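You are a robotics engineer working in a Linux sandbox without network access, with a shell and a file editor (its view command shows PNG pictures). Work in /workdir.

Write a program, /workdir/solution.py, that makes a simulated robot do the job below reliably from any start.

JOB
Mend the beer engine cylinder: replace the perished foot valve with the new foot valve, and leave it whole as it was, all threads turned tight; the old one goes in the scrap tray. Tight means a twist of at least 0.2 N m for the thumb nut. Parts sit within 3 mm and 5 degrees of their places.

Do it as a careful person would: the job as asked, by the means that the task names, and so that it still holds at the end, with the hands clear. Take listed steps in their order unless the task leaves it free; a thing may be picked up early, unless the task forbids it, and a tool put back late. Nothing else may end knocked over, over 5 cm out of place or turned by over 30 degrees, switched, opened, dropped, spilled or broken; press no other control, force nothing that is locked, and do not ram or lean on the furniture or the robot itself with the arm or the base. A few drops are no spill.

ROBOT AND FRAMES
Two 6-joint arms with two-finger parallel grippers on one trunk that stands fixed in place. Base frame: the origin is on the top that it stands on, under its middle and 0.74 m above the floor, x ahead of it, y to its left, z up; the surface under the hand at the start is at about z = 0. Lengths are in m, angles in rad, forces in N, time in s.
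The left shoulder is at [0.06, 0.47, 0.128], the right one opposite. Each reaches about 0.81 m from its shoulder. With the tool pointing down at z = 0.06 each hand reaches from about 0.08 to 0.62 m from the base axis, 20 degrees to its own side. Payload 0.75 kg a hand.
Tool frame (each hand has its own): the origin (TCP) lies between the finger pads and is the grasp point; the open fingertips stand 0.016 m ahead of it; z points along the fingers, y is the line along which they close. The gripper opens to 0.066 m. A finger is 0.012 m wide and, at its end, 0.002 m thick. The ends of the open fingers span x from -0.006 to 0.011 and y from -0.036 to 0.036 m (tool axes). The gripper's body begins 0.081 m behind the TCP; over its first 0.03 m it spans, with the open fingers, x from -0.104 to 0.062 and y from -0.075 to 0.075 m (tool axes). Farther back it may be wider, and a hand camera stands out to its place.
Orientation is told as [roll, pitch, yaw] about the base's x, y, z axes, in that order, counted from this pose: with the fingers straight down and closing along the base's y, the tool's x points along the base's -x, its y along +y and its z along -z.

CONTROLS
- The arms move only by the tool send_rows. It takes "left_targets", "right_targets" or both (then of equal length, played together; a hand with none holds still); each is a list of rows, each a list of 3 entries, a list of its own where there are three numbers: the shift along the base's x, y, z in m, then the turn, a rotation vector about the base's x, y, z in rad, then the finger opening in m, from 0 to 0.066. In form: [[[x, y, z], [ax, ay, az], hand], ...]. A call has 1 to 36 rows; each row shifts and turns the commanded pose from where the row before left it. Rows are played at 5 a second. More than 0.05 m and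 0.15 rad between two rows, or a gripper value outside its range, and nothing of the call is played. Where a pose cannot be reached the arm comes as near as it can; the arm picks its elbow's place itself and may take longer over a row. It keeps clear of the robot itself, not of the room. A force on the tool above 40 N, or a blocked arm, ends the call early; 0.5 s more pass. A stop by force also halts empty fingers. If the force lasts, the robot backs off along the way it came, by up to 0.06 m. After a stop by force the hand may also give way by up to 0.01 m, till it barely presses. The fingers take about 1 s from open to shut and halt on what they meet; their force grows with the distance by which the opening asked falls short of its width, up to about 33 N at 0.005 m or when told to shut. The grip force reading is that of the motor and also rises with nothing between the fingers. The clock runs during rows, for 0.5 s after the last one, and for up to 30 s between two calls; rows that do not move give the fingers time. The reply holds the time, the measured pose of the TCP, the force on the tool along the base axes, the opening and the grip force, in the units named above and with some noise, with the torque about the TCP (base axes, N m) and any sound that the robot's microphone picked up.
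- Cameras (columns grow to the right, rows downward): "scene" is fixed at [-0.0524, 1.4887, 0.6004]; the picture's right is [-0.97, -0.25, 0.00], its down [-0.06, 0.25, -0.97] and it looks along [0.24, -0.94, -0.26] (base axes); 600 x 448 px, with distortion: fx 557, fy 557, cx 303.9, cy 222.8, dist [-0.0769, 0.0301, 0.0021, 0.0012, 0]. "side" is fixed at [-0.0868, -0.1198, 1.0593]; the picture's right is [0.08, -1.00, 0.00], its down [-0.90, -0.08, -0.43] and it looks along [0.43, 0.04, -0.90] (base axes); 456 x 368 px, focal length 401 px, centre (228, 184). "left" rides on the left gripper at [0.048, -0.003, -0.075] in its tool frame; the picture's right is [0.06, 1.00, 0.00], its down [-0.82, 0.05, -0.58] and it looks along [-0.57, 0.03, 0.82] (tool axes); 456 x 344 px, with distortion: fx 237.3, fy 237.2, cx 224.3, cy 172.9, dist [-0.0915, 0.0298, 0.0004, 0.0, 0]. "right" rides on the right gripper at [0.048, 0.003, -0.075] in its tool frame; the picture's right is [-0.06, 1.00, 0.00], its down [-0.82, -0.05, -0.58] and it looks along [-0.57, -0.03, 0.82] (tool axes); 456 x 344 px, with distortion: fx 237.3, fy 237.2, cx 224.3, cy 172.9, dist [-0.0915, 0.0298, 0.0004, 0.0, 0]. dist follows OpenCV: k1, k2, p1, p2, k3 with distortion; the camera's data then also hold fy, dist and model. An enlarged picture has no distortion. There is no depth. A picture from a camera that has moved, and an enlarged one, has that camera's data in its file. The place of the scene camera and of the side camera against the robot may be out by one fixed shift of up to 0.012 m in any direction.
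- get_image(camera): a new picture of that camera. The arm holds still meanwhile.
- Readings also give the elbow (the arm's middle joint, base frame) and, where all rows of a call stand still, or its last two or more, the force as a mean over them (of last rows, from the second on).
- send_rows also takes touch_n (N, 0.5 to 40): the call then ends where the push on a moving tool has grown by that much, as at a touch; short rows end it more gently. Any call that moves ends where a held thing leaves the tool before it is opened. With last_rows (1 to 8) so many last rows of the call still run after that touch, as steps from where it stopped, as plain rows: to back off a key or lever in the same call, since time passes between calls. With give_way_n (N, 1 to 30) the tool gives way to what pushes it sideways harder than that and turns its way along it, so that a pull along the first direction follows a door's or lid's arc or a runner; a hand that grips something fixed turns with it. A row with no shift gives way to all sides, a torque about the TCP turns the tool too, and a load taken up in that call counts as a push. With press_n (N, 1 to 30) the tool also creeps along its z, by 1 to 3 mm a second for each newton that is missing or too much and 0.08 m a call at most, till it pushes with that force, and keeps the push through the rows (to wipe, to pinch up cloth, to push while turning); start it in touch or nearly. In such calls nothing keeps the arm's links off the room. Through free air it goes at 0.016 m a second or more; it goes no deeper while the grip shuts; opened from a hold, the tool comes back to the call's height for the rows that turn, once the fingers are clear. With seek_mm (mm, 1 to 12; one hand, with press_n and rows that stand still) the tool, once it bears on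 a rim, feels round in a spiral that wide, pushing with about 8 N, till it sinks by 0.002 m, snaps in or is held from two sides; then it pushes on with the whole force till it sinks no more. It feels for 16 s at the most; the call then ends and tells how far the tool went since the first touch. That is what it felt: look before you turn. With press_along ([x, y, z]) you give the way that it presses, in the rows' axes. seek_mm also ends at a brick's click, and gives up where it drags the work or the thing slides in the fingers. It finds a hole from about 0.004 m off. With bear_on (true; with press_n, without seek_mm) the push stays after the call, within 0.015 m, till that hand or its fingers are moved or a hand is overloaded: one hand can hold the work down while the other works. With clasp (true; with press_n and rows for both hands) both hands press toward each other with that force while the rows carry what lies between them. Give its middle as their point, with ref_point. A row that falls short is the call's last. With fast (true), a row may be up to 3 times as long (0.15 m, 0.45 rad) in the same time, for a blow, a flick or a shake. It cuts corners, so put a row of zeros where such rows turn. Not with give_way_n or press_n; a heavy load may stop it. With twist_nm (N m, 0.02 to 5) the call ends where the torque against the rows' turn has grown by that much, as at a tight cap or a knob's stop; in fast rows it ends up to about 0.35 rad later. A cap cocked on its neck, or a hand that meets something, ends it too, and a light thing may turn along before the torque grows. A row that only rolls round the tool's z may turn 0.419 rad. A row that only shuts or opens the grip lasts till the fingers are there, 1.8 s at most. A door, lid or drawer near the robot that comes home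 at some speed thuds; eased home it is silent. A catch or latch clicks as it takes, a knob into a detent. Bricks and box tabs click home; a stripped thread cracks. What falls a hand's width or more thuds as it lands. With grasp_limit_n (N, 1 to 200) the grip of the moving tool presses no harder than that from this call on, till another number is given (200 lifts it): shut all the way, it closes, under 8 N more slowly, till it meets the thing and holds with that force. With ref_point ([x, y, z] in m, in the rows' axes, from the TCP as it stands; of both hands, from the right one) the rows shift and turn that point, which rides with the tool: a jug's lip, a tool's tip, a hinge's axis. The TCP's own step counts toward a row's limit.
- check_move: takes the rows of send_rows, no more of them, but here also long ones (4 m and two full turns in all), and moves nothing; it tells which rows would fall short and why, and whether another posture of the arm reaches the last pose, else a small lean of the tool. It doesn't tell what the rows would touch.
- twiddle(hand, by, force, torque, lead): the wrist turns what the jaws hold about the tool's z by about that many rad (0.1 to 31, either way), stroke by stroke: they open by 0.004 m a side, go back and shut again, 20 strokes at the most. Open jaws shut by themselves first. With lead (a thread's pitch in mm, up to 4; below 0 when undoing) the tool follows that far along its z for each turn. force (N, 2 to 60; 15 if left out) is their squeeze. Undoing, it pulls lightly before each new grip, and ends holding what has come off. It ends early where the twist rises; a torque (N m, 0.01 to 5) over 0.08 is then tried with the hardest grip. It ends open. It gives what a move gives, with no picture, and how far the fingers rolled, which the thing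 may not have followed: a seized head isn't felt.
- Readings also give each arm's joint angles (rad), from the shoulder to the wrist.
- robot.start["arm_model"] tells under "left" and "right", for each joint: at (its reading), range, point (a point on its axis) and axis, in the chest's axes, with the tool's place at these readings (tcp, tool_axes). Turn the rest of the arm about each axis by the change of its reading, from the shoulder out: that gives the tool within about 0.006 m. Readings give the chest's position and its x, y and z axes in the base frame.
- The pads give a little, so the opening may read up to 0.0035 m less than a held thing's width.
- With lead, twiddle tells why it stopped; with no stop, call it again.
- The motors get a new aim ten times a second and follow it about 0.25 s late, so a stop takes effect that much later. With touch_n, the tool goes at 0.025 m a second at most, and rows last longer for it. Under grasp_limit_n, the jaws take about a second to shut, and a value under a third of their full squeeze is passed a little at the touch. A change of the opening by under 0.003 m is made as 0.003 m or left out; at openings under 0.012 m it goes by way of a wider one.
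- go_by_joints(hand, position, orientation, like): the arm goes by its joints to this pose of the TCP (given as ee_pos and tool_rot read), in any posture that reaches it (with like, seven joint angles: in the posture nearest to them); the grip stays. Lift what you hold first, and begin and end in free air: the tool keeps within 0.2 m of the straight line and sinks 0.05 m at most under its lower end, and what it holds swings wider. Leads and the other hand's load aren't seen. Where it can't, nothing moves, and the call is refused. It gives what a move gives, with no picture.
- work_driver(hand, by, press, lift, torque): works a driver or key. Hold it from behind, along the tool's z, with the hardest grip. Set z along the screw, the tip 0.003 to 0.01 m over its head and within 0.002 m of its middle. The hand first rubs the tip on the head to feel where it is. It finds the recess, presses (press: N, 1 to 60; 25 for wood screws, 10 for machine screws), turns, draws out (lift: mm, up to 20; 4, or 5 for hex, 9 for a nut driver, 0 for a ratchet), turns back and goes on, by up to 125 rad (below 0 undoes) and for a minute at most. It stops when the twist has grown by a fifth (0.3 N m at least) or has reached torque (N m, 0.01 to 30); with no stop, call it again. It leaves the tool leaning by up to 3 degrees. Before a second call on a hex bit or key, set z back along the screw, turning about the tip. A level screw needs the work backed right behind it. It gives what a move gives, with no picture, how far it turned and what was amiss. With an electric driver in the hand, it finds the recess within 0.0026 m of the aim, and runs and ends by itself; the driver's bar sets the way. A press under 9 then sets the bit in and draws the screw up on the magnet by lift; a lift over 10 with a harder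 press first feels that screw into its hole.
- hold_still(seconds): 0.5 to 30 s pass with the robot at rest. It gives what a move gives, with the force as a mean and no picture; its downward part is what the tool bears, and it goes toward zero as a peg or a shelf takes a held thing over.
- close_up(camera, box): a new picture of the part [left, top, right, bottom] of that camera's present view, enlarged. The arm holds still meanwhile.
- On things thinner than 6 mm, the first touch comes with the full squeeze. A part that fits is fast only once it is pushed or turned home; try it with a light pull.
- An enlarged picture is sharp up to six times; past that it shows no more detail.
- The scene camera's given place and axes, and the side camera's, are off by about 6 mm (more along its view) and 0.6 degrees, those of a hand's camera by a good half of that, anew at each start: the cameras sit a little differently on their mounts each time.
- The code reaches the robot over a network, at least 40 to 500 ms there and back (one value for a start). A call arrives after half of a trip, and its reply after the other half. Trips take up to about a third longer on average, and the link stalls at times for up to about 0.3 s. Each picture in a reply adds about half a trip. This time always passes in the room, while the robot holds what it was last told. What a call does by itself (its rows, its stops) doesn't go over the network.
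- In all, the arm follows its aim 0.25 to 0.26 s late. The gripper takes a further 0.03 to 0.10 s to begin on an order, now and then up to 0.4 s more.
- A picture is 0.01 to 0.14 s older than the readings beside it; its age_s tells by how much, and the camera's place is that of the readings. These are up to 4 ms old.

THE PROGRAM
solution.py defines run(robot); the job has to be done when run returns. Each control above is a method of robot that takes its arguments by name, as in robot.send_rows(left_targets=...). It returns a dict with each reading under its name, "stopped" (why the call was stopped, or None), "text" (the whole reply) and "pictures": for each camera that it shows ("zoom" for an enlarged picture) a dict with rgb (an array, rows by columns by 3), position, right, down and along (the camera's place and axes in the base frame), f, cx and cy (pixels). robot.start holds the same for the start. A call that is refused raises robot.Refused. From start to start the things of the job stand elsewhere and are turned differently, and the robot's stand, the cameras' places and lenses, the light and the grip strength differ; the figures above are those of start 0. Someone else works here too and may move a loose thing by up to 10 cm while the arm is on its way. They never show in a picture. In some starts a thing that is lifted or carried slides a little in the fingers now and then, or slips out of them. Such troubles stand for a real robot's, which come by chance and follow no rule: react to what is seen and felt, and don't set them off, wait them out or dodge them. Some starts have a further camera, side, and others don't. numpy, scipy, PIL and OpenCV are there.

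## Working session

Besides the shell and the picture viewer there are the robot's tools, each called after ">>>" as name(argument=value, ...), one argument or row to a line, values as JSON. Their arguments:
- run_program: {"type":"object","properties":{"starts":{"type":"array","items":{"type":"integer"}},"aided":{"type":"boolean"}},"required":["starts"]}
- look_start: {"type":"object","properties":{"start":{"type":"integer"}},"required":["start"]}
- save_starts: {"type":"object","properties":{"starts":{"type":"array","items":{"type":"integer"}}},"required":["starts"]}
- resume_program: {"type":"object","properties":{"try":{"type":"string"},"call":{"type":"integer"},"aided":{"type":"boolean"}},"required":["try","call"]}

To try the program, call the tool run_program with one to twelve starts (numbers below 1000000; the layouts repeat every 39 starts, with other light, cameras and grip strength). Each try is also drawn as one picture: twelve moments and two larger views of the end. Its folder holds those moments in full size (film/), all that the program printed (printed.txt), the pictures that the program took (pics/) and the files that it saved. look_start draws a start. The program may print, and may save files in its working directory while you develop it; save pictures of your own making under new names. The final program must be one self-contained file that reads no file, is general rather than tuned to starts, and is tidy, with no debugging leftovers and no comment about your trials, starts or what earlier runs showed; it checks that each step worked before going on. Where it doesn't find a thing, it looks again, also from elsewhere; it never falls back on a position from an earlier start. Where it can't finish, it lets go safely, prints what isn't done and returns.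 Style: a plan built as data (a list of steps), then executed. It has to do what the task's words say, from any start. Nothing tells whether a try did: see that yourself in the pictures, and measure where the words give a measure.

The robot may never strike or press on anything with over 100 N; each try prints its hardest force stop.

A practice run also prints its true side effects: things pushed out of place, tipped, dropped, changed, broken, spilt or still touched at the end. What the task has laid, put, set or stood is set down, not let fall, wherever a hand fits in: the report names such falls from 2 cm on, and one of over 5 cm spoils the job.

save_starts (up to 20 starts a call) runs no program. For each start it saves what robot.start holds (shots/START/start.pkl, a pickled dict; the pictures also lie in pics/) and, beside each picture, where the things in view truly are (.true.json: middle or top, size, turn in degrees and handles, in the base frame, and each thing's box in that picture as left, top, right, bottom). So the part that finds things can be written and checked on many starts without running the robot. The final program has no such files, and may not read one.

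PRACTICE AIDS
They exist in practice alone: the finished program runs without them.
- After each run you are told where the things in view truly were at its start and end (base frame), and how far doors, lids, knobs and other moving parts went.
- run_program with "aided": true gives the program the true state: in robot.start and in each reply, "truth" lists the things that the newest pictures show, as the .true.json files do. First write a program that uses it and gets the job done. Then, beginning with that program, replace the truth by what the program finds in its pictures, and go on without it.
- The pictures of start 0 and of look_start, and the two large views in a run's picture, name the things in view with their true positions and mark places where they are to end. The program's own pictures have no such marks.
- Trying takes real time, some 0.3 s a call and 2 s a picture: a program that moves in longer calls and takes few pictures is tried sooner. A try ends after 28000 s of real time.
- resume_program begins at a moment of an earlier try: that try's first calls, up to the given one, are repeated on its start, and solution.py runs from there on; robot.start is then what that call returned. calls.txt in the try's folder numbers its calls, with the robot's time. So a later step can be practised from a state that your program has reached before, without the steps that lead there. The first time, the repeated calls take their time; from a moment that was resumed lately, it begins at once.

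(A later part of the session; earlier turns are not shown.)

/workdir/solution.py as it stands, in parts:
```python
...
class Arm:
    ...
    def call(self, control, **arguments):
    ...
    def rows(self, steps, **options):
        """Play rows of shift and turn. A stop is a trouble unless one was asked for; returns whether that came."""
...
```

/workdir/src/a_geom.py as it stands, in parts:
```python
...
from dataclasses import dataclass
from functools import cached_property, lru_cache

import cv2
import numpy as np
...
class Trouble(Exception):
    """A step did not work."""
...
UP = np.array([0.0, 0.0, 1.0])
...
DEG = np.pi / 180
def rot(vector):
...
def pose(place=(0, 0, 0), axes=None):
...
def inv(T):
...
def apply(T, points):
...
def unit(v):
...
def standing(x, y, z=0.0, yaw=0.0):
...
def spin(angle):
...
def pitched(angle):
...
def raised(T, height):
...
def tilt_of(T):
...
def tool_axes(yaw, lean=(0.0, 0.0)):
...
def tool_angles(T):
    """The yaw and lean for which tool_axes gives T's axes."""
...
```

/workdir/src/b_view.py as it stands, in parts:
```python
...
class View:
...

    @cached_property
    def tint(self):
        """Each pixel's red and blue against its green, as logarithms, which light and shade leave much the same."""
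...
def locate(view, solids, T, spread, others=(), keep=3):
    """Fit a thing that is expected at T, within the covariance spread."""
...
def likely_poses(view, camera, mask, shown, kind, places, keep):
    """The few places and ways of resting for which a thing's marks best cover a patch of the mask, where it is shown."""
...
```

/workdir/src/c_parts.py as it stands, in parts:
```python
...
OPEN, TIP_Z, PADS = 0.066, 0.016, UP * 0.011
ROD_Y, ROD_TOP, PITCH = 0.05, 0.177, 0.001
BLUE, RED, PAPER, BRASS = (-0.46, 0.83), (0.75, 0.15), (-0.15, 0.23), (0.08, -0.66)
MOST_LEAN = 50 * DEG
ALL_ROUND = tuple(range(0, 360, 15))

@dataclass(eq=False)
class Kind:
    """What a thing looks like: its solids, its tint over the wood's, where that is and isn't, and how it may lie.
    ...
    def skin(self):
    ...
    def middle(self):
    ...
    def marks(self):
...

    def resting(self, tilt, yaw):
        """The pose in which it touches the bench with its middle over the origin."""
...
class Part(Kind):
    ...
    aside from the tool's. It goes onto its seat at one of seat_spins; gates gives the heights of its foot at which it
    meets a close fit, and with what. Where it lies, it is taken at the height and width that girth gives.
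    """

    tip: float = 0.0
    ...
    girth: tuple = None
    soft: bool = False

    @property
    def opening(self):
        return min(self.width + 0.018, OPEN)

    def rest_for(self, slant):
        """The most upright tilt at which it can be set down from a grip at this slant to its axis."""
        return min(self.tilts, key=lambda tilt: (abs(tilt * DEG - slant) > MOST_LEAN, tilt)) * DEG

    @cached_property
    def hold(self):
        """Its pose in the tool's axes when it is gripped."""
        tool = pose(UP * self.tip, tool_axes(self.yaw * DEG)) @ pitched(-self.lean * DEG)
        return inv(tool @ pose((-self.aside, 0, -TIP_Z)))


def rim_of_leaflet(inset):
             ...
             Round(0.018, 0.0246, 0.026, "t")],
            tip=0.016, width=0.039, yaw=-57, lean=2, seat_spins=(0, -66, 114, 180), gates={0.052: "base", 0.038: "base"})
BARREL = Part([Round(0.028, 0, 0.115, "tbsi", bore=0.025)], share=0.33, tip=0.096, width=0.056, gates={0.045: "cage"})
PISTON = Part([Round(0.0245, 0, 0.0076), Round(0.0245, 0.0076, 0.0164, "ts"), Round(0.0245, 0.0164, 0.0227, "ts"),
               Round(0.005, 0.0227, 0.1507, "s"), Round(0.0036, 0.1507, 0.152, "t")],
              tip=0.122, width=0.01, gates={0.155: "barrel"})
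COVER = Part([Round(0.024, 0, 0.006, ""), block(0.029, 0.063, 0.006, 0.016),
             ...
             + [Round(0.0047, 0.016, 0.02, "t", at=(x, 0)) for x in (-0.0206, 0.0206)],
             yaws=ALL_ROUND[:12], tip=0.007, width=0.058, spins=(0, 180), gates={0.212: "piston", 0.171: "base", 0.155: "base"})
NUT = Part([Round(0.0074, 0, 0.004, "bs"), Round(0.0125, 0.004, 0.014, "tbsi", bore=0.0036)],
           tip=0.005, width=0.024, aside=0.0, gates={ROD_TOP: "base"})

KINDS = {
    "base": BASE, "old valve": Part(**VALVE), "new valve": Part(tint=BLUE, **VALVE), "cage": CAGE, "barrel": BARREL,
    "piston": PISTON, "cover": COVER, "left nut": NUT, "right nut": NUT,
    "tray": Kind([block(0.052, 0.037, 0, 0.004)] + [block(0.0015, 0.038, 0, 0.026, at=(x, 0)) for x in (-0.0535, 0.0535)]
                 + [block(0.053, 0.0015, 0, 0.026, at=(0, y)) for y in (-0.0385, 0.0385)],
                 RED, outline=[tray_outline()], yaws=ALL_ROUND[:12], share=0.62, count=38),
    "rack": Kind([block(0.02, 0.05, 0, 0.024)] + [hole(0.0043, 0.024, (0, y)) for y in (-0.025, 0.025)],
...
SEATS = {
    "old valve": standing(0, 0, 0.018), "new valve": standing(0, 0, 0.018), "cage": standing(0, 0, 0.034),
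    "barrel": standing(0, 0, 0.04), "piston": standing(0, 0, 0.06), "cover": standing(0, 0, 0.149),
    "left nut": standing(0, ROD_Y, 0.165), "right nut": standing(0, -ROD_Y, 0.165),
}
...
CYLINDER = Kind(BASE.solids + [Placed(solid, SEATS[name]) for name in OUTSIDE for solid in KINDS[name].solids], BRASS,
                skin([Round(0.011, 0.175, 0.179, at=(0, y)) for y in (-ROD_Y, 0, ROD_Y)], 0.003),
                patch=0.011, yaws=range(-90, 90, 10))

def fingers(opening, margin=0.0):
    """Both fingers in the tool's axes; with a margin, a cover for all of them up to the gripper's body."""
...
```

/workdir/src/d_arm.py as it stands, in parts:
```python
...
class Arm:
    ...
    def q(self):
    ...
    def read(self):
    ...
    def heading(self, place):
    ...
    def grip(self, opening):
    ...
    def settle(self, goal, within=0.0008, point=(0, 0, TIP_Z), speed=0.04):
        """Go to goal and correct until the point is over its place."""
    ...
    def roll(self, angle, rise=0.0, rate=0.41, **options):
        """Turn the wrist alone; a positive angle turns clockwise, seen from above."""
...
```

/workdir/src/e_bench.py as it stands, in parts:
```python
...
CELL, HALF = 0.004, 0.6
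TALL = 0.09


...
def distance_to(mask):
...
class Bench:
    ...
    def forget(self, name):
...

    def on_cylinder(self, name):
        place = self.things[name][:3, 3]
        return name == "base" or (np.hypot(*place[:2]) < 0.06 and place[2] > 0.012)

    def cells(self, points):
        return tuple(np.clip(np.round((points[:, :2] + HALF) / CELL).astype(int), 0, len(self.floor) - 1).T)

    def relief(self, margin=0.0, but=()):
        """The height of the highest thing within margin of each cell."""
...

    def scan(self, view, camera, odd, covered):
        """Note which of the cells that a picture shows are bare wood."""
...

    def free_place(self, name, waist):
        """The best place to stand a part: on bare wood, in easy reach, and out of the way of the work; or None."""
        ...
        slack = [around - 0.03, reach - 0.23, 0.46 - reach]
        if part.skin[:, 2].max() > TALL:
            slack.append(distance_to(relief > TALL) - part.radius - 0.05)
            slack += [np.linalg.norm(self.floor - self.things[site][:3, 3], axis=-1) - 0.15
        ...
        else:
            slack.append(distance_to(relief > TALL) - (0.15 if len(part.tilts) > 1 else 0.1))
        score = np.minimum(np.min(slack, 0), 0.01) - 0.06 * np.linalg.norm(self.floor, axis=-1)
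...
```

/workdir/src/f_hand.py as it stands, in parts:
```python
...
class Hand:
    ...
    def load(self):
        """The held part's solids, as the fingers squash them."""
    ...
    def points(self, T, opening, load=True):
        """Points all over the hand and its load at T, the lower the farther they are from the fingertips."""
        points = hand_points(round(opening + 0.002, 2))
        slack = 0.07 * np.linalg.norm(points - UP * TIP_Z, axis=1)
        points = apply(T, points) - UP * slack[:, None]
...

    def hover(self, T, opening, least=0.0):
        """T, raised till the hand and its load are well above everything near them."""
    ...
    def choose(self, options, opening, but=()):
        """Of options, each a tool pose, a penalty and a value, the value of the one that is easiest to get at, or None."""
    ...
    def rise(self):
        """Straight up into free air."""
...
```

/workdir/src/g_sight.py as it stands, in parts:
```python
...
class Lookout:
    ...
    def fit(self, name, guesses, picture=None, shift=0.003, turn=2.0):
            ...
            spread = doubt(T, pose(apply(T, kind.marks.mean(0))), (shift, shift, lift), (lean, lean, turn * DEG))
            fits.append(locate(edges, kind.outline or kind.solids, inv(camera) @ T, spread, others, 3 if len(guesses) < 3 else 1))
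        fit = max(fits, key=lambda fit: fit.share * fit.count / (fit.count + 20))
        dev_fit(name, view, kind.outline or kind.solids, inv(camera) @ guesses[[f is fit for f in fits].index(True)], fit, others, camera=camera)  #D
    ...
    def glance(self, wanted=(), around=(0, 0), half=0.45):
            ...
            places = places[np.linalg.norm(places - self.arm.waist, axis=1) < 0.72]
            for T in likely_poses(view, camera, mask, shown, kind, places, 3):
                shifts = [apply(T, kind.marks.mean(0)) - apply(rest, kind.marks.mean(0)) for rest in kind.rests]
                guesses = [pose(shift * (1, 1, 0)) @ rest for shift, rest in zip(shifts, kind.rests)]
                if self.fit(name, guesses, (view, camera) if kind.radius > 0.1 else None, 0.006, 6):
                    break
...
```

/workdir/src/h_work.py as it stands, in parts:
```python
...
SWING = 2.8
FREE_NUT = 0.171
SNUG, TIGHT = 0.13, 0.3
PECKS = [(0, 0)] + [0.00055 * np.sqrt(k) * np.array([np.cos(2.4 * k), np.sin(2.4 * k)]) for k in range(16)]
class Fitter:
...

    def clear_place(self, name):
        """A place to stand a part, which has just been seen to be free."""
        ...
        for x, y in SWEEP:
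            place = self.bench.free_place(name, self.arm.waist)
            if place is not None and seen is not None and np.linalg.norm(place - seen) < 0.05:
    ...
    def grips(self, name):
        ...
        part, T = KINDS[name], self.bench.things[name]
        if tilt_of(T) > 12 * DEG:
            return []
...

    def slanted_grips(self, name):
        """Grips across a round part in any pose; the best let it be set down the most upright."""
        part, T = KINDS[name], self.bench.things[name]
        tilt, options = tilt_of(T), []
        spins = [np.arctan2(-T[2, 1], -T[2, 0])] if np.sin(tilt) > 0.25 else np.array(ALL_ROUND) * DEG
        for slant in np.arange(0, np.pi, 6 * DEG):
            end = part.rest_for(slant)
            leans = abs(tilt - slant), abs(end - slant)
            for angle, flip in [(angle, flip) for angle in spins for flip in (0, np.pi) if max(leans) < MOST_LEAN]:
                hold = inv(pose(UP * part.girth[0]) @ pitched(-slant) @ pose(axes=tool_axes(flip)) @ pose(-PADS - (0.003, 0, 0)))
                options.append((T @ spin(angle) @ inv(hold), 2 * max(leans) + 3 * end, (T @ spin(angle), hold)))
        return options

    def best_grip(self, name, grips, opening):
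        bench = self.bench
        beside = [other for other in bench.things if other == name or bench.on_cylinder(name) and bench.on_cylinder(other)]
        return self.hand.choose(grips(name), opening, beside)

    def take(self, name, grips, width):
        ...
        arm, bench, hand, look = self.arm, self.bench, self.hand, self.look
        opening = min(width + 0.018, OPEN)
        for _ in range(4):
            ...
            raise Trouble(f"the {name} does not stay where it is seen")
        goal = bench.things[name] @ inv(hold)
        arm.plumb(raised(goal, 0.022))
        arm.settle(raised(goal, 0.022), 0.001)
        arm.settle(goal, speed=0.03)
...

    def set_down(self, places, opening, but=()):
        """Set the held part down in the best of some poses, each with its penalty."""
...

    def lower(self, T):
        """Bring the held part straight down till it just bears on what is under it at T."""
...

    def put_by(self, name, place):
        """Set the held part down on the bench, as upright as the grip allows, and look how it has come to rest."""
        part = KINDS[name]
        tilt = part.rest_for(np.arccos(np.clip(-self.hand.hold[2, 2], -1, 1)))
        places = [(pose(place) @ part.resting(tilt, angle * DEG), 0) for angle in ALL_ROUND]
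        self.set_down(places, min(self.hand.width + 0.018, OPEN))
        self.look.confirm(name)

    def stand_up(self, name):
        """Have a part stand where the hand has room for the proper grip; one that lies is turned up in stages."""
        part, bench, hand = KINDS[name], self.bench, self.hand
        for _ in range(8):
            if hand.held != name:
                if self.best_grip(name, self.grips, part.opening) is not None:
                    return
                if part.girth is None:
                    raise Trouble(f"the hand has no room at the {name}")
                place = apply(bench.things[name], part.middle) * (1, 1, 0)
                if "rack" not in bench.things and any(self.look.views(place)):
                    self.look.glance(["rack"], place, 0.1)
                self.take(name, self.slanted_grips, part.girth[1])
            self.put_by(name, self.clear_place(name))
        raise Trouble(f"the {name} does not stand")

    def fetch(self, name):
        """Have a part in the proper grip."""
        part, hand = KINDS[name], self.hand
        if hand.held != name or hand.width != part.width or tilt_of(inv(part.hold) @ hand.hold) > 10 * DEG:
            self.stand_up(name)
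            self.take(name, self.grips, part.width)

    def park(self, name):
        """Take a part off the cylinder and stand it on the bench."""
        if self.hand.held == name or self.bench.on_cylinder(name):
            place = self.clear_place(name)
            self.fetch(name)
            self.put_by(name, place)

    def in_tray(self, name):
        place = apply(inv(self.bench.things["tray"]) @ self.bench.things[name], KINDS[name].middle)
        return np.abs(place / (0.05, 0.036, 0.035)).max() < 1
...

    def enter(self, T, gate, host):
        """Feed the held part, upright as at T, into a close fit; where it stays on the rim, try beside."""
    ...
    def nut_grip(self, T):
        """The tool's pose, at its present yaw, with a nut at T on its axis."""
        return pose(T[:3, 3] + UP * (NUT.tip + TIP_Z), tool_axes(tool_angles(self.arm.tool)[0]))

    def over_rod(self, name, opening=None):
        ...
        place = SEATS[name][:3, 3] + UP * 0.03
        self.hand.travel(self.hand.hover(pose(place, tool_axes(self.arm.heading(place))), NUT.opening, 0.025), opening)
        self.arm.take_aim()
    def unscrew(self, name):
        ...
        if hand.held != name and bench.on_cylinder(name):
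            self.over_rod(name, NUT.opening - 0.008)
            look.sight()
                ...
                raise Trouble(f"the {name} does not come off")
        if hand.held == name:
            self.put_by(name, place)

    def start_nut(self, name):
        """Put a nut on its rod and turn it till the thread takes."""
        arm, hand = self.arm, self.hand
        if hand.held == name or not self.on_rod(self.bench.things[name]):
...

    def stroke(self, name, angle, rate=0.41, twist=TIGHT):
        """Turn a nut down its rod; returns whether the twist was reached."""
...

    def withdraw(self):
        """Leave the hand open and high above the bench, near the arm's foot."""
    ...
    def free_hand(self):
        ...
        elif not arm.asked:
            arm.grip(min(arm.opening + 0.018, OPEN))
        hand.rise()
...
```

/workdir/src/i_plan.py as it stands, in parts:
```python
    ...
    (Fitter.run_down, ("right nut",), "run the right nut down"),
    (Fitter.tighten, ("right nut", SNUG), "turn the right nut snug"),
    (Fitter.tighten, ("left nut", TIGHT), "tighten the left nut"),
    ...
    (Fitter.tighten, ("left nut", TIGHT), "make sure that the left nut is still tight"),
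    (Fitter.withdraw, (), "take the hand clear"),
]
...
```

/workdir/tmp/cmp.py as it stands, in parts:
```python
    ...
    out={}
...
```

```bash
cd /workdir && python3 - <<'E'
exec(open('tmp/ed.py').read())
sub('c_parts','share=0.62, count=38','share=0.5, count=32')
cut('c_parts','    def resting(self, tilt, yaw):','@dataclass(eq=False)\nclass Part','''    @property
    def tall(self):
        return 2 * self.middle[2] > TALL

    def resting(self, T):
        """T, shifted till the thing touches the bench with its middle over the origin."""
        return pose(-np.r_[apply(T, self.middle)[:2], apply(T, self.skin)[:, 2].min()]) @ T

    @cached_property
    def rests(self):
        return [self.resting(spin(yaw * DEG) @ pitched(tilt * DEG)) for tilt in self.tilts
                for yaw in (ALL_ROUND[::2 - self.tall] if tilt % 180 else self.yaws)]


''')
sub('c_parts','MOST_LEAN = 50 * DEG','TALL, UPRIGHT, MOST_LEAN = 0.09, 12 * DEG, 50 * DEG')
sub('e_bench','TALL = 0.09\n','')
sub('c_parts','''Where it lies, it is taken at the height and width that girth gives.
''','''Where it lies, it is taken at the height and width that girth gives.
    Set down at a tilt of up to sway, it rights itself.
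''')
sub('c_parts','''    soft: bool = False

    @property
    def opening(self):
        return min(self.width + 0.018, OPEN)
''','''    sway: float = 0.0
    soft: bool = False

    def girth_at(self, T):
        return self.girth if tilt_of(T) > UPRIGHT else (self.tip + TIP_Z - PADS[2], self.width)
''')
cut('c_parts','        return min(self.tilts, key=lambda','    @cached_property\n    def hold','''        if slant - MOST_LEAN < self.sway * DEG:
            return max(slant - MOST_LEAN, 0.0)
        return min(self.tilts, key=lambda tilt: (abs(tilt * DEG - slant) > MOST_LEAN, tilt)) * DEG

''')
sub('c_parts','''            tip=0.016, width=0.039, yaw=-57, lean=2, seat_spins=(0, -66, 114, 180), gates={0.052: "base", 0.038: "base"})''',
'''            tilts=(0, 114, 180), tip=0.016, width=0.039, yaw=-57, lean=2, seat_spins=(0, -66, 114, 180),
            gates={0.052: "base", 0.038: "base"}, girth=(0.003, 0.056), sway=25)''')
sub('c_parts','''share=0.33, tip=0.096, width=0.056, gates={0.045: "cage"})''','''tilts=(0, 90), share=0.33,
              tip=0.096, width=0.056, gates={0.045: "cage"}, girth=(0.062, 0.056))''')
sub('c_parts','''tip=0.122, width=0.01, gates={0.155: "barrel"})''','''tilts=(0, 95), tip=0.122, width=0.01, gates={0.155: "barrel"}, girth=(0.04, 0.01))''')
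sub('c_parts','''width=0.058, spins=(0, 180), gates={0.212: "piston", 0.171: "base", 0.155: "base"})''','''width=0.058, spins=(0, 180),
             gates={0.212: "piston", 0.171: "base", 0.155: "base"}, girth=(0.011, 0.058))''')
sub('c_parts','''tip=0.005, width=0.024, aside=0.0, gates={ROD_TOP: "base"})''','''tilts=(0, 90, 180), tip=0.0035, width=0.024, aside=0.0005, gates={ROD_TOP: "base"}, girth=(0.009, 0.024), sway=15)''')
sub('c_parts','''def fingers(opening''','''def wide_for(width):
    """The opening at which the fingers pass over a thing."""
    return min(width + 0.018, OPEN)


def fingers(opening''')

# bench
cut('e_bench','    def on_cylinder(self','    def cells','''    def on_cylinder(self, name):
        """Whether a part is in or straight above its seat."""
        T = self.things[name]
        return name == "base" or (name in SEATS and np.hypot(*(T - SEATS[name])[:2, 3]) < 0.008 and tilt_of(T) < UPRIGHT)

''')
sub('e_bench','def free_place(self, name, waist):','def free_place(self, name, waist, elbow_room):')
sub('e_bench','if part.skin[:, 2].max() > TALL:','if part.tall:')
sub('e_bench','slack.append(distance_to(relief > TALL) - part.radius - 0.05)','slack.append(distance_to(relief > TALL) - part.radius - 0.05 - elbow_room)')
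sub('e_bench','- (0.15 if len(part.tilts) > 1 else 0.1))','- 0.1 - elbow_room)')
sub('e_bench','''    def scan(self''','''    def supports(self, places):
        """These places on the bench, and those of them that lie under something, on top of that as well."""
        heights = self.relief()[self.cells(places)]
        return np.vstack([places, (places + np.outer(heights, UP))[heights > 0.003]])

    def scan(self''')

# sight
sub('g_sight','''            for T in likely_poses(view, camera, mask, shown, kind, places, 3):
                shifts = [apply(T, kind.marks.mean(0)) - apply(rest, kind.marks.mean(0)) for rest in kind.rests]
                guesses = [pose(shift * (1, 1, 0)) @ rest for shift, rest in zip(shifts, kind.rests)]
''','''            places = self.bench.supports(places) if isinstance(kind, Part) else places
            for T in likely_poses(view, camera, mask, shown, kind, places, 3):
                shifts = [apply(T, kind.marks.mean(0)) - apply(rest, kind.marks.mean(0)) for rest in kind.rests]
                floor = apply(T, kind.skin)[:, 2].min()
                guesses = [pose((*shift[:2], floor)) @ rest for shift, rest in zip(shifts, kind.rests)]
''')
sub('g_sight','''            fits.append(locate(edges, kind.outline or kind.solids, inv(camera) @ T, spread, others, 3 if len(guesses) < 3 else 1))
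''','''            fit = locate(edges, kind.outline or kind.solids, inv(camera) @ T, spread, others, 3 if len(guesses) < 3 else 1)
            fit.share -= 40 * max(-0.004 - apply(camera @ fit.T, kind.skin)[:, 2].min(), 0)
            fits.append(fit)
''')

# hand
sub('f_hand','''    def hover(self''','''    def off_bench(self, T, opening):
        """How far the tool has to rise from T for the fingertips to clear the bench."""
        return max(0.001 - self.points(T, opening, False)[:, 2].min(), 0.0)

    def hover(self''')

# work
sub('h_work','SNUG, TIGHT = 0.13, 0.3','TIGHT = 0.3\nOFF_NUT = NUT.width + 0.01')
sub('h_work','NUT.opening - 0.008','OFF_NUT',0)
sub('h_work','NUT.opening','wide_for(NUT.width)',0)
sub('h_work','part.opening','wide_for(part.width)',0)
sub('h_work','min(width + 0.018, OPEN)','wide_for(width)')
sub('h_work','min(self.hand.width + 0.018, OPEN)','wide_for(self.hand.width)')
sub('h_work','min(arm.opening + 0.018, OPEN)','wide_for(arm.opening)')
sub('h_work','def clear_place(self, name):','def clear_place(self, name, elbow_room=0.0):')
sub('h_work','free_place(name, self.arm.waist)','free_place(name, self.arm.waist, elbow_room)')
sub('h_work','if tilt_of(T) > 12 * DEG:','if tilt_of(T) > UPRIGHT:')
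cut('h_work','    def slanted_grips(self','    def best_grip','''    def slanted_grips(self, name):
        """Grips across a part in any pose; the best let it be set down the most upright."""
        part, T = KINDS[name], self.bench.things[name]
        spins, options = (np.array(part.spins) + part.yaw) * DEG, []
        if np.sin(tilt_of(T)) > 0.25 and part.spins is ALL_ROUND:
            spins = np.arctan2(-T[2, 1], -T[2, 0]) + np.array([0, -18, 18, -36, 36]) * DEG
        for slant, flip in [(slant, flip) for slant in np.arange(0, np.pi, 6 * DEG) for flip in (0, np.pi)]:
            hold = inv(pose(UP * part.girth_at(T)[0]) @ pitched(-slant) @ pose(axes=tool_axes(flip)) @ pose(-PADS - (0.003, 0, 0)))
            end = part.rest_for(slant)
            for turned in [T @ spin(angle) for angle in spins]:
                tool = turned @ inv(hold)
                lean = max(np.pi - tilt_of(tool), abs(end - slant))
                if lean < MOST_LEAN + DEG:
                    options.append((tool, 2 * lean + 3 * end + 3 * abs(tool[2, 1]), (turned, hold)))
        return options

''')
sub('h_work','''        goal = bench.things[name] @ inv(hold)
''','''        goal = bench.things[name] @ inv(hold)
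        goal = raised(goal, hand.off_bench(goal, opening))
''')
cut('h_work','    def set_down(self','    def lower(self','''    def set_down(self, places, opening):
        """Set the held part down in the best of some poses, each with its penalty."""
        hand, name, options = self.hand, self.hand.held, []
        for T, penalty in places:
            short = hand.off_bench(T @ inv(hand.hold), opening)
            if short < 0.009:
                options.append((raised(T, short) @ inv(hand.hold), penalty + 100 * short, raised(T, short)))
        T = hand.choose(options, opening)
        if T is None:
            raise Trouble(f"the hand has no room to set the {name} down")
        hand.travel(hand.hover(T @ inv(hand.hold), opening, 0.02))
        self.look.regard_load()
        self.lower(T)
        hand.let_go(opening)
        hand.rise()

''')
cut('h_work','    def put_by(self','    def enter(self','''    def put_by(self, name, place):
        """Set the held part down on the bench, as upright as the grip allows, and look how it has come to rest."""
        part, toward = KINDS[name], -self.hand.hold[2, :3]
        tilted = pose(axes=rot(unit(np.cross(toward, UP)) * part.rest_for(np.arccos(np.clip(toward[2], -1, 1)))))
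        places = [(pose(place) @ part.resting(spin(angle * DEG) @ tilted), 0) for angle in ALL_ROUND]
        self.set_down(places, wide_for(self.hand.width))
        self.look.confirm(name)

    def take_anyhow(self, name):
        """Pick a part up as it lies."""
        part, bench = KINDS[name], self.bench
        place = apply(bench.things[name], part.middle) * (1, 1, 0)
        if "rack" not in bench.things and any(self.look.views(place)):
            self.look.glance(["rack"], place, 0.1)
        self.take(name, self.slanted_grips, part.girth_at(bench.things[name])[1])

    def at_hand(self, name):
        """Whether a part stands where the hand has room for the proper grip."""
        return self.hand.held != name and self.best_grip(name, self.grips, wide_for(KINDS[name].width)) is not None

    def stand_up(self, name):
        """Have a part stand at hand; one that lies is turned up in stages."""
        for _ in range(8):
            if self.at_hand(name):
                return
            place = self.clear_place(name, 0.05)
            if self.hand.held != name:
                self.take_anyhow(name)
            self.put_by(name, place)
        raise Trouble(f"the {name} does not stand")

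    def fetch(self, name):
        """Have a part in the proper grip."""
        part, hand = KINDS[name], self.hand
        if hand.held != name or hand.width != part.width or tilt_of(inv(part.hold) @ hand.hold) > UPRIGHT:
            self.stand_up(name)
            self.take(name, self.grips, part.width)

    def park(self, name):
        """Have a part stand on the bench, out of the way of the work."""
        if self.hand.held != name:
            self.stand_up(name)
        if self.hand.held == name or np.hypot(*self.bench.things[name][:2, 3]) < 0.08 + 0.05 * KINDS[name].tall:
            place = self.clear_place(name)
            self.fetch(name)
            self.put_by(name, place)

    def in_tray(self, name):
        """Look whether a part lies in the scrap tray."""
        bench, look = self.bench, self.look
        any(look.views(bench.things["tray"][:3, 3]))
        look.confirm("tray")
        if self.hand.held == name or bench.on_cylinder(name):
            return False
        look.confirm(name)
        place = apply(inv(bench.things["tray"]) @ bench.things[name], KINDS[name].middle)
        return np.abs(place / (0.05, 0.036, 0.035)).max() < 1

    def scrap(self, name):
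        """Have a part lie in the scrap tray."""
        hand, part = self.hand, KINDS[name]
        if self.in_tray(name):
            return
        if self.at_hand(name):
            self.fetch(name)
        elif hand.held != name:
            self.take_anyhow(name)
        self.in_tray(name)
        tray = self.bench.things["tray"]
        tools = [(spin(self.arm.heading(tray[:3, 3])) @ pitched(-lean * DEG) @ pose(axes=tool_axes(yaw * DEG)), lean / 8)
                 for lean in (0, 12, 24) for yaw in ALL_ROUND[::2]]
        self.set_down([(pose(apply(tray, (x, 0, 0.004))) @ part.resting(tool @ hand.hold), penalty + 40 * abs(x))
                       for x in (0, 0.02, -0.02) for tool, penalty in tools], hand.width + 0.012)
        if not self.in_tray(name):
            raise Trouble(f"the {name} is not in the tray")

''')
sub('h_work','''        return pose(T[:3, 3] + UP * (NUT.tip + TIP_Z), tool_axes(tool_angles(self.arm.tool)[0]))''',
'''        return pose(T[:3, 3] + UP * NUT.tip, tool_axes(tool_angles(self.arm.tool)[0])) @ pose((-NUT.aside, 0, -TIP_Z))''')
sub('h_work','''        if hand.held == name:
            self.put_by(name, place)

''','''        if hand.held == name:
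            self.put_by(name, place)
        else:
            self.park(name)

''')
cut('h_work','    def stroke(self','    def withdraw','''    def stroke(self, name, angle, rate=0.41):
        """Turn a nut down its rod, or up it by a negative angle; returns whether it came tight."""
        arm, T = self.arm, self.bench.things[name]
        self.wind(angle / 2)
        arm.settle(self.nut_grip(T), 0.001, speed=0.05)
        self.hand.shut(name, NUT.width)
        tight = arm.roll(angle, -PITCH * angle / (2 * np.pi), rate, twist_nm=TIGHT if angle > 0 else 4 * TIGHT)
        dev_show(self, f"stroke {angle:.1f}", self.nut_grip(T))  #D
        self.hand.let_go(OFF_NUT)
        self.bench.note(name, raised(T, -PITCH * (angle / 2 - arm.q[5]) / (2 * np.pi)))
        return tight

    def height_of(self, name):
        """Look how far a nut stands above its seat."""
        self.over_rod(name, OFF_NUT)
        self.look.confirm(name)
        if not self.on_rod(self.bench.things[name]):
            raise Trouble(f"the {name} is not on its rod")
        log("   height", name, mm((self.bench.things[name] - SEATS[name])[2, 3]), dev_truth("nut", "cover"))  #D
        return (self.bench.things[name] - SEATS[name])[2, 3]

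    def run_down(self, name):
        """Have a nut on its rod, all but touching the cover, which one tight nut alone would tip."""
        self.start_nut(name)
        for _ in range(6):
            height = self.height_of(name)
            if -0.0008 < height < 0.001:
                return
            angle = 2 * np.pi * (height - (0.0009 if height > 0.0025 else 0.0004)) / PITCH
            count = int(np.ceil(abs(angle) / (2 * SWING)))
            if any(self.stroke(name, angle / count) for _ in range(count)) and self.height_of(name) > 0.0018:
                self.stroke(name, -2 * SWING)
                raise Trouble(f"the {name} binds on its rod")
        raise Trouble(f"the {name} does not run down")

    def tighten(self, *nuts):
        """Turn the nuts by turns, a little at a time to keep the cover level, till each stays tight."""
        if any(name not in self.bench.things or abs(self.bench.things[name] - SEATS[name])[2, 3] > 0.0015 for name in nuts):
            for name in sorted(nuts, key=lambda name: self.bench.last[name][2, 3]):
                self.run_down(name)
        in_a_row = 0
        for name in nuts * 10:
            height = self.height_of(name)
            if abs(height) > 0.002:
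                raise Trouble(f"the {name} does not sit in its place")
            in_a_row = in_a_row + 1 if self.stroke(name, 3.0, 0.1) else 0
            if in_a_row > len(nuts):
                return
        raise Trouble("the nuts do not come tight")

    def inspect(self):
        """Look whether the cylinder is whole as it was."""
        self.look.landmark = CYLINDER.solids
        if not any(self.look.sight() and self.look.fit("cover", [SEATS["cover"]]) for _ in self.look.views(UP * 0.08, 0.34)):
            raise Trouble("the cylinder does not look whole")
        self.check_seat("cover")

''')
cut('i_plan','    (Fitter.tighten, ("right nut", SNUG)','    (Fitter.withdraw','''    (Fitter.tighten, ("right nut", "left nut"), "tighten the nuts"),
    (Fitter.inspect, (), "make sure that the cylinder is whole"),
    (Fitter.scrap, ("old valve",), "make sure that the perished valve is in the scrap tray"),
''')
E
cat tmp/mock.py | head -120
```

```text
# kinematic stand-in: perfect arm, perfect sight; checks reach, routes and clearances
from cmp import truths
from scipy.spatial import cKDTree
import io
def layout(k):
    t=truths(k); c=t['top cover'][0]; W=standing(*c['centre'][:2],0,(c['yaw']+90)*DEG); B=inv(W); rng=np.random.default_rng(k)
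    v=[x for x in t['foot valve'] if np.linalg.norm(apply(B,x['centre'])[:2])>0.02][0]; tr=[x for x in t['scrap tray'] if 'top' in x][0]; L=[x for x in t.get('leaflet',[]) if x['centre'][1]>-0.15]
    things={'tray':B@standing(*tr['top'][:2],0,tr['yaw']*DEG),'rack':standing(0.157,0.198)}
    p=apply(B,v['centre']); tilt={0:0,1:0,121:122,90:90}[v['tilt']]
    things['new valve']=pose((p[0],p[1],0.007*(k==19)))@KINDS['new valve'].resting(tilt*DEG,{1:-100,5:-10,11:40,21:140}.get(k,0)*DEG)
    things['leaflet']=B@standing(*L[0]['centre'][:2],0,(L[0]['yaw']+90)*DEG) if L else {5:standing(0.328,-0.004),19:standing(0.255,-0.054,0,-16*DEG),11:standing(0.332,0.033),21:standing(0.307,0.005,0,0.035)}.get(k,standing(max(0.305,p[0]+0.125*(k!=13)),0))
    return W,things
class Mock:
    Refused=KeyError
    def __init__(s,k):
        s.start=pickle.load(open(f'shots/{k}/start.pkl','rb')); s.W,s.true=layout(k); s.time=0; s.worst={}; s.step=''
    def bind(s,f): s.f=f; s.T=f.arm.read; s.q=f.arm.q; s.o=OPEN; s.trees={}; s.reach=0
    def move(s,T):
        c=s.f.arm.chain
        for _ in range(12):
            m=gap_between(c.frames(s.q)[2],T)
            if np.abs(m).max()<2e-5: break
            J=c.jacobian(s.q); s.q=s.q+np.linalg.solve(J.T@J+1e-6*np.eye(6),J.T@m)
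        if np.abs(m).max()>1e-3 or (s.q<c.limits[:,0]).any() or (s.q>c.limits[:,1]).any(): s.note('UNREACH',-1)
        s.T=T
        if not s.f.arm.cal.sights: return
        E=s.f.arm.cal.to_bench(s.f.arm.cal.levers(s.q)); tool=E@T; h=s.f.hand; P=apply(tool,hand_points(round(s.o,3)))
        sh,el,wr=apply(E,c.frames(s.q)[1][[1,2,4]]); links=np.vstack([spaced((sh+el)/2,el,0.01),spaced(el,wr,0.01)])
        load=apply(tool@h.hold,KINDS[h.held].skin[::3]) if h.held else None
        s.note('table',P[:,2].min())
        for n,X in {**s.true,**s.f.bench.things}.items():
            if n==h.held or (n in s.true and n not in s.f.bench.things and n in('new valve',) and s.f.started): continue
            if n not in s.trees: s.trees[n]=cKDTree(KINDS[n].skin)
            d=lambda Q:s.trees[n].query(apply(inv(X),Q),distance_upper_bound=0.06)[0].min()
            mine=s.arg==n or (s.f.bench.things.get(s.arg) is not None and n in s.f.bench.things and s.f.bench.on_cylinder(n) and n!='base' and np.hypot(*tool[:2,3])<0.07)
            if not mine and not(n=='base' and np.hypot(*tool[:2,3])<0.07) and not (n in s.f.bench.things and s.f.bench.on_cylinder(n) and np.hypot(*tool[:2,3])<0.07): s.note('hand-'+n,d(P))
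            if n!="arm's foot": s.note('link-'+n,d(links)-0.03)
            if load is not None and not(n in s.f.bench.things and s.f.bench.on_cylinder(n) and np.hypot(*(tool@h.hold)[:2,3])<0.06) and not(n=='tray' and h.held=='old valve'): s.note('load-'+n,d(load))
    def note(s,what,d):
        if d<0.002 and s.worst.get((s.step,what),1)>=0.002: log('HIT',what,mm(s.f.arm.to_bench@s.T)[:3,3],s.q,[x.name for x in traceback.extract_stack()][3:-3])
        key=(s.step,what); s.worst[key]=min(s.worst.get(key,1),d)
    def reply(s):
        return {'time':s.time,'stopped':None,'left_ee_pos':s.T[:3,3].tolist(),'left_tool_rot':Rotation.from_matrix(s.T[:3,:3]@TOOL_DOWN).as_euler('xyz').tolist(),'left_joint angles':np.insert(s.q,2,0).tolist(),'left_opening':s.o,'left_ft_force':[0,0,0],'left_wrist_torque':[0,0,0]}
    def send_rows(s,left_targets,**o):
        for a,b,g in left_targets:
            if np.linalg.norm(a)>0.05 or (np.linalg.norm(b)>0.15 and np.linalg.norm(b)>0.419): s.note('LONGROW',-1)
            if g>0: s.o=g
            elif not s.f.hand.held: s.o=s.width
            s.move(pose(s.T[:3,3]+a,rot(b)@s.T[:3,:3])); s.time+=0.2
        s.time+=0.8; r=s.reply()
        if 'twist_nm' in o and s.f.strokes>=6: r['stopped']='twist'
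        if 'twist_nm' in o: s.f.strokes+=1
        return r
    def go_by_joints(s,**a): return s.reply()
def simulate(k,verbose=False):
    r=Mock(k); f=Fitter(r); r.bind(f); look,arm,bench=f.look,f.arm,f.bench; LOG[0]=sys.stdout if verbose else io.StringIO(); f.started=False
    arm.play*=0; arm.take_up=lambda c:0*c; arm.note_lag=lambda a,b:0
    def find_cylinder():
        arm.go(standing(*arm.waist[:2],0.33,-55*DEG)@pose((0.22,0,0),TOOL_DOWN)@pitched(-10*DEG)); arm.cal.guess=r.W; arm.cal.sights=[1,1,1]
    look.find_cylinder=find_cylinder; look.sight=lambda:True; look.sight_fingers=lambda:True; look.regard_load=lambda:None
    def confirm(n):
        if 'nut' in n and r.step.startswith('screw') and bench.on_cylinder(n): bench.note(n,SEATS[n])
        T=bench.things[n]
        if not bench.on_cylinder(n) and 'valve' in n and f.started and tilt_of(T)>0.3 and n=='new valve': bench.note(n,pose(apply(T,KINDS[n].middle)*(1,1,0))@KINDS[n].resting(tilt_of(T),np.arctan2(T[1,2],T[0,2])))
        return True
    look.confirm=confirm
    def glance(wanted=(),around=(0,0),half=0.45):
        cam=arm.tool@look.eye.mount; v=look.eye.lens; bodies=look.screens(cam)
        for n in wanted:
            P=apply(inv(cam)@r.true[n],KINDS[n].marks); ok=v.inside(v.project(P))&~hidden(P,np.zeros(3),bodies)
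            if ok.mean()>0.4: bench.note(n,r.true[n])
        F=bench.floor; odd=(F[...,1]>0.37)|(F[...,1]<-0.31)|(apply(r.W,F)[...,0]<-0.1)|(F[...,0]>0.45)
        seen=apply(inv(cam),F); shown=v.inside(v.project(seen),4)&(np.linalg.norm(seen,axis=-1)<0.6); idx=np.nonzero(shown)
        hid=hidden(seen[idx],np.zeros(3),look.screens(cam),-0.002); un=hidden(seen[idx],np.zeros(3),[(KINDS[n].solids,inv(cam)@X) for n,X in r.true.items() if n not in bench.things and n!='new valve'],-0.004)
        bench.bare[idx[0][~hid],idx[1][~hid]]=~(odd[idx]|un)[~hid]
    look.glance=glance
    shut=f.hand.shut
    def sh(n,w):
        r.width=w; shut(n,w)
        if n=='new valve': f.started=True
    f.hand.shut=sh
    lower=f.lower
    def lo(T):
        arm.plumb(T@inv(f.hand.hold))
    f.lower=lo
    out=''; places={}
    for step,args,purpose in PLAN:
        r.step=purpose; r.arg=args[0] if args else None; f.strokes=0; log('STEP',purpose)
        try: step(f,*args)
        except Trouble as t: out=f'FAIL {purpose}: {t} {[x.name for x in traceback.extract_tb(t.__traceback__)][2:]}'; break
        if purpose.startswith('take out the valve cage'): im=bench_picture(bench)
    else: out='ok'
    bad={f'{a[-12:]}/{b}':int(d*1000) for (a,b),d in r.worst.items() if d<(0.003 if b=='table' else 0.007)}
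    print(k,out,f't={r.time:.0f}',bad,flush=True)
    return locals().get('im',bench_picture(bench))
ks=[int(a) for a in sys.argv[2:]]
ims=[simulate(k,sys.argv[1]=='v') for k in ks]
mont(ims,f'tmp/mock{ks[0]}.png',5,0.9)
```

```bash
cd /workdir && cat > tmp/st.py <<'E'
class Fake:
    Refused=KeyError
def load_fitter(run,step):
    d=pickle.load(open(f'/workdir/runs/{run}/S{step:02d}.state','rb')); r=Fake(); r.start={**d['start'],'pictures':{'left':d['lens']}}
    f=Fitter(r); a=f.arm; a.__dict__.update(d['arm']); a.cal.__dict__.update(d['cal'])
    f.bench.things=d['things']; f.bench.last=dict(d['things']); f.bench.bare=d['bare']; f.look.wood=d['wood']; f.look.eye.mounts=d['mounts']; return f
E
cat > tmp/t28.py <<'E'
exec(open('tmp/st.py').read())
import io
rng=np.random.default_rng(1); LOG[0]=io.StringIO()
for name,step in (('new valve',9),('cage',10),('barrel',11),('piston',12),('left nut',14)):
    res=[]; t0=time.time()
    for run in ('030_start3','030_start13','030_start19'):
        f=load_fitter(run,step); b=f.bench; part=KINDS[name]; home=b.things[name]; k=0
        while k<8:
            p=home[:3,3]*(1,1,0)*rng.uniform(0,1)+np.r_[rng.normal(0,0.04,2),0]
            T=pose(p)@part.resting(spin(rng.uniform(0,6.28))@pitched(rng.choice(part.tilts[1:])*DEG))
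            b.forget(name)
            if b.rise(apply(T,part.skin),0.0)>0: continue
            k+=1; b.note(name,T); w=part.girth_at(T)[1]
            g=f.best_grip(name,f.slanted_grips,wide_for(w))
            s=''
            if g is not None:
                slant=np.arccos(-g[1][2,2]); s=f'{dg(tilt_of(T)):.0f}>{dg(part.rest_for(slant)):.0f}'
                place=b.free_place(name,f.arm.waist,0.05); b.forget(name); f.hand.held,f.hand.hold,f.hand.width=name,g[1],w
                def travel(*a): raise KeyError
                f.hand.travel=travel
                try: f.put_by(name,place)
                except KeyError: pass
                except Trouble: s+='!'
                f.hand.held=None
            else: s=f'NO({dg(tilt_of(T)):.0f}@{p[0]*1e3:.0f},{p[1]*1e3:.0f})'
            res.append(s)
    print(name,' '.join(res),f'{time.time()-t0:.0f}s',flush=True)
E
OMP_NUM_THREADS=1 sh tmp/lib.sh tmp/t28.py
```

```text
new valve 90>57 122>57 180>90 122>57 180>90 180>90 57>0 122>90 122>57 122>90 122>57 57>0 180>90 57>57 180>90 122>57 57>0 180>90 90>0 90>57 57>57 90>57 122>57 57>0 6s
cage NO(114@72,45) 114>16! 180>114 180>114 180>114 180>114 180>114 180>114 114>16! 114>16! 114>16 114>22 180>114 114>16! 114>114 180>114 114>22! 114>22! 180>114 180>114 114>114 114>22! 114>114 180>114 6s
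barrel 90>0 90>0 90>0 90>0 90>90 90>0 90>0 90>0 90>0 90>0 90>0 90>90 90>0 90>0 90>0 90>90 90>0 90>0 90>90 90>0 90>0 90>0 90>90 90>90 5s
piston 95>0 95>95 95>95 95>0 95>95 95>95 95>95 95>0 95>0 95>0 95>0 95>95 95>0 95>0 95>0 95>0 95>0 95>0 95>0 95>0 95>0 95>0 95>0 95>95 5s
left nut 90>0 180>180 180>180 90>0 90>4 90>90 90>4! 90>90 180>180 180>180 90>4 180>180 90>0 180>180 90>90 90>90 180>180 90>90 90>0 90>90 180>180 90>0 90>0 180>180 6s
```

```bash
cd /workdir && python3 - <<'E'
exec(open('tmp/ed.py').read())
sub('f_hand','slack = 0.07 *','slack = 0.04 *')
cut('c_parts','    def rest_for(self','    @cached_property\n    def hold','''    def rest_for(self, hold):
        """The most upright pose in which it can be set down from a hold."""
        toward = -hold[2, :3]
        slant = np.arccos(np.clip(toward[2], -1, 1))
        tilt = max(slant - MOST_LEAN, 0.0)
        if tilt > self.sway * DEG:
            tilt = min(self.tilts, key=lambda tilt: (abs(tilt * DEG - slant) > MOST_LEAN, tilt)) * DEG
        return self.resting(pose(axes=rot(unit(np.cross(toward, UP)) * tilt)))

''')
cut('h_work','        for slant, flip in [(slant','    def best_grip','''        height, width = part.girth_at(T)
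        for slant, flip, angle in product(np.arange(0, np.pi, 6 * DEG), (0, np.pi), spins):
            tool = T @ standing(0, 0, height, angle) @ pitched(-slant) @ pose(axes=tool_axes(flip)) @ pose(-PADS - (0.003, 0, 0))
            if tilt_of(tool) > np.pi - MOST_LEAN and (lift := hand.off_bench(tool, wide_for(width))) < 0.004:
                hold = inv(raised(tool, lift)) @ T
                rest = part.rest_for(hold)
                lean = np.pi - min(tilt_of(tool), tilt_of(rest @ inv(hold)))
                if lean < MOST_LEAN + DEG and hand.off_bench(rest @ inv(hold), wide_for(width)) < 0.006:
                    options.append((T @ inv(hold), 2 * lean + 3 * tilt_of(rest) + 3 * abs(tool[2, 1]) + 100 * lift, (T, hold)))
        return options

''')
sub('h_work','''        part, T = KINDS[name], self.bench.things[name]
        spins, options''','''        hand, part, T = self.hand, KINDS[name], self.bench.things[name]
        spins, options''')
sub('a_geom','from functools import cached_property, lru_cache\n','from functools import cached_property, lru_cache\nfrom itertools import product\n')
cut('h_work','        part, toward = KINDS[name], -self.hand.hold','        self.look.confirm(name)','''        rest, outward = KINDS[name].rest_for(self.hand.hold), unit(place - self.arm.waist)
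        poses = [standing(*place, angle * DEG) @ rest for angle in ALL_ROUND]
        self.set_down([(T, T[:3, 2] @ outward) for T in poses], wide_for(self.hand.width))
''')
sub('h_work','if short < 0.009:','if short < 0.012:')
sub('f_hand','return max(0.001 - self.points','return max(0.0005 - self.points')
E
cat > tmp/t28.py <<'E'
exec(open('tmp/st.py').read())
import io
rng=np.random.default_rng(1); LOG[0]=io.StringIO()
for name,step in (('new valve',9),('cage',10),('barrel',11),('piston',12),('left nut',14)):
    res=[]; t0=time.time()
    for run in ('030_start3','030_start13','030_start19'):
        f=load_fitter(run,step); b=f.bench; part=KINDS[name]; home=b.things[name]; k=0
        f.hand.travel=lambda *a:0; f.look.regard_load=lambda:0
        def lower(T): f.T=T; raise KeyError
        f.lower=lower
        while k<8:
            p=home[:3,3]*(1,1,0)*rng.uniform(0,1)+np.r_[rng.normal(0,0.04,2),0]
            T=pose(p)@part.resting(spin(rng.uniform(0,6.28))@pitched(rng.choice(part.tilts[1:])*DEG))
            b.forget(name)
            if b.rise(apply(T,part.skin),0.0)>0: continue
            k+=1; s=f'{dg(tilt_of(T)):.0f}'
            for stage in range(6):
                b.note(name,T); w=part.girth_at(T)[1]
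                g=f.best_grip(name,f.slanted_grips,wide_for(w))
                if g is None: s+=f'NO(@{p[0]*1e3:.0f},{p[1]*1e3:.0f})'; break
                place=b.free_place(name,f.arm.waist,0.05); b.forget(name); f.hand.held,f.hand.hold,f.hand.width=name,g[1],w
                try: f.put_by(name,place)
                except KeyError: pass
                except Trouble: s+='!'; f.hand.held=None; break
                f.hand.held=None; T=f.T; z=apply(T,part.skin)[:,2].min(); T=raised(T,-z); s+=f'>{dg(tilt_of(T)):.0f}'+(f'+{z*1e3:.0f}' if z>0.001 else '')
                if tilt_of(T)<=part.sway*DEG+0.01: break
            res.append(s)
    print(name,' '.join(res),f'{time.time()-t0:.0f}s',flush=True)
E
OMP_NUM_THREADS=1 sh tmp/lib.sh tmp/t28.py
```

```text
new valve 90>57>0 122>57>0 180>90>0 122>57>0 180>90>0 180>90>0 57>0 122>90>57>0 122>57>0 122>90>0 122>57>0 57>0 180>90>0 57>57>0 180>90>0 122>57>0 57>0 180>90>0 90>0 90>57>0 57>57>0 90>57>0 122>57>0 57>0 12s
cage 114NO(@72,45) 114>22+4 180>114>22+4 180>114>22+4 180>114>22+4 180>114>22+4 180>114>22+4 180>114>22+4 114>22+4 114>22+4 114>16 114>22+4 180>114>22+4 114>22+4 114>114>22 180>114>22+4 114>22+4 114>22+4 180>114>22+4 180>114>22+4 114>114>22+4 114>22+4 114>114>22+4 180>114>22+4 13s
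barrel 90>0 90>0 90>0 90>0 90>90>0 90>0 90>0 90>0 90>0 90>0 90>0 90>90>0 90>0 90>0 90>0 90>90>0 90>0 90>0 90>90>0 90>0 90>0 90>0 90>90>0 90>90>0 8s
piston 95>0 95>95>0 95>95>0 95>0 95>95>0 95>95>0 95>95>0 95>0 95>0 95>0 95>0 95>95>0 95>0 95>0 95>0 95>0 95>0 95>0 95>0 95>0 95>0 95>0 95>0 95>95>0 9s
left nut 90>0 180>90>0+3 180>90>0+3 90>0+3 90>0+3 90>90>0+3 90>0 90>90>90>90>90>90>90 180>90>0+3 180>90>0+3 90>4 180>90>0+3 90>0 180>90>0+3 90>90>0+3 90>90>0+3 180>90>90>0+3 90>90>0 90>0+3 90>90>0 180>90>90>0+3 90>0 90>0 180>90>90>0+3 11s
```

```bash
cd /workdir && python3 - <<'E'
exec(open('tmp/ed.py').read())
cut('h_work','    def height_of(self','    def inspect(self','''    def height_of(self, name):
        """Look how far a nut stands above its seat; endless if it is not on its rod."""
        self.over_rod(name, OFF_NUT)
        self.look.confirm(name)
        log("   height", name, mm((self.bench.things[name] - SEATS[name])[2, 3]), dev_truth("nut", "cover"))  #D
        return (self.bench.things[name] - SEATS[name])[2, 3] if self.on_rod(self.bench.things[name]) else np.inf

    def run_down(self, name):
        """Have a nut on its rod, all but touching the cover, which one tight nut alone would tip."""
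        for _ in range(7):
            self.start_nut(name)
            height = self.height_of(name)
            if -0.0008 < height < 0.001:
                return
            if height < np.inf:
                angle = 2 * np.pi * (height - (0.0009 if height > 0.0025 else 0.0004)) / PITCH
                count = int(np.ceil(abs(angle) / (2 * SWING)))
                if any(self.stroke(name, angle / count) for _ in range(count)) and self.height_of(name) > 0.002:
                    self.stroke(name, -2 * SWING)
                    raise Trouble(f"the {name} binds on its rod")
        raise Trouble(f"the {name} does not run down")

    def tighten(self, *nuts):
        """Turn the nuts by turns, a little at a time to keep the cover level, till each stays tight."""
        in_a_row = 0
        for name in nuts * 10:
            if abs(self.height_of(name)) > 0.002:
                in_a_row = 0
                for nut in sorted(nuts, key=self.height_of):
                    self.run_down(nut)
            else:
                in_a_row = in_a_row + 1 if self.stroke(name, 3.0, 0.1) else 0
            if in_a_row > len(nuts):
                return
        raise Trouble("the nuts do not come tight")

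''')
E
cat > tmp/drop.py <<'E'
import glob
def which_start():
    p=DEV['start']['left_ee_pos']
    for f in glob.glob('/workdir/shots/*/start.pkl'):
        if np.allclose(pickle.load(open(f,'rb'))['left_ee_pos'],p,atol=3e-4): return int(f.split('/')[-2])
def arm_drops(f):
    k=which_start(); todo=dict(DROPS.get(k,{})); log('START',k,todo); rows=f.arm.rows
    def dropping(steps,**o):
        if DEV['step'] in todo and f.hand.held and len(steps)>4 and any(x.name=='reach' for x in traceback.extract_stack()):
            n=max(1,int(len(steps)*todo.pop(DEV['step']))); a=f.arm; w=min(a.opening+0.012,OPEN)
            a.call('send_rows',left_targets=[[s[:3].tolist(),s[3:].tolist(),0.0 if i<n else w] for i,s in enumerate(steps[:n+3])])
            a.grip(0); log('INJECTED DROP',f.hand.held); raise Trouble('injected drop')
        return rows(steps,**o)
    f.arm.rows=dropping
_dev_step=dev_step
def dev_step(f,number,purpose):
    if 'step' not in DEV: arm_drops(f)
    DEV['step']=number
    return _dev_step(f,number,purpose)
def rolltest(f):
    a=f.arm; f.over_rod('left nut',0.03); T=a.tool
    for tw in (0.02,0.03,0.05):
        f.wind(-SWING); T=a.tool; s=a.roll(-2*SWING,0,twist_nm=tw); log('ROLLTEST',tw,s,mm((a.tool-T)[:3,3]),a.q[5])
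    a.call('send_rows',left_targets=[[[0,0,0],[0,0,0],0.03]]); f.wind(0)
E
sh tmp/mk.sh 'DROPS={6:{2:0.5,9:0.4},8:{5:0.6},9:{6:0.6},10:{7:0.6,15:0.3},12:{8:0.5,4:0.7}}' tmp/drop.py; echo "HOOKS[2]=lambda f: rolltest(f) if which_start()==14 else None" >> solution.py
```

```text
(no output)
```

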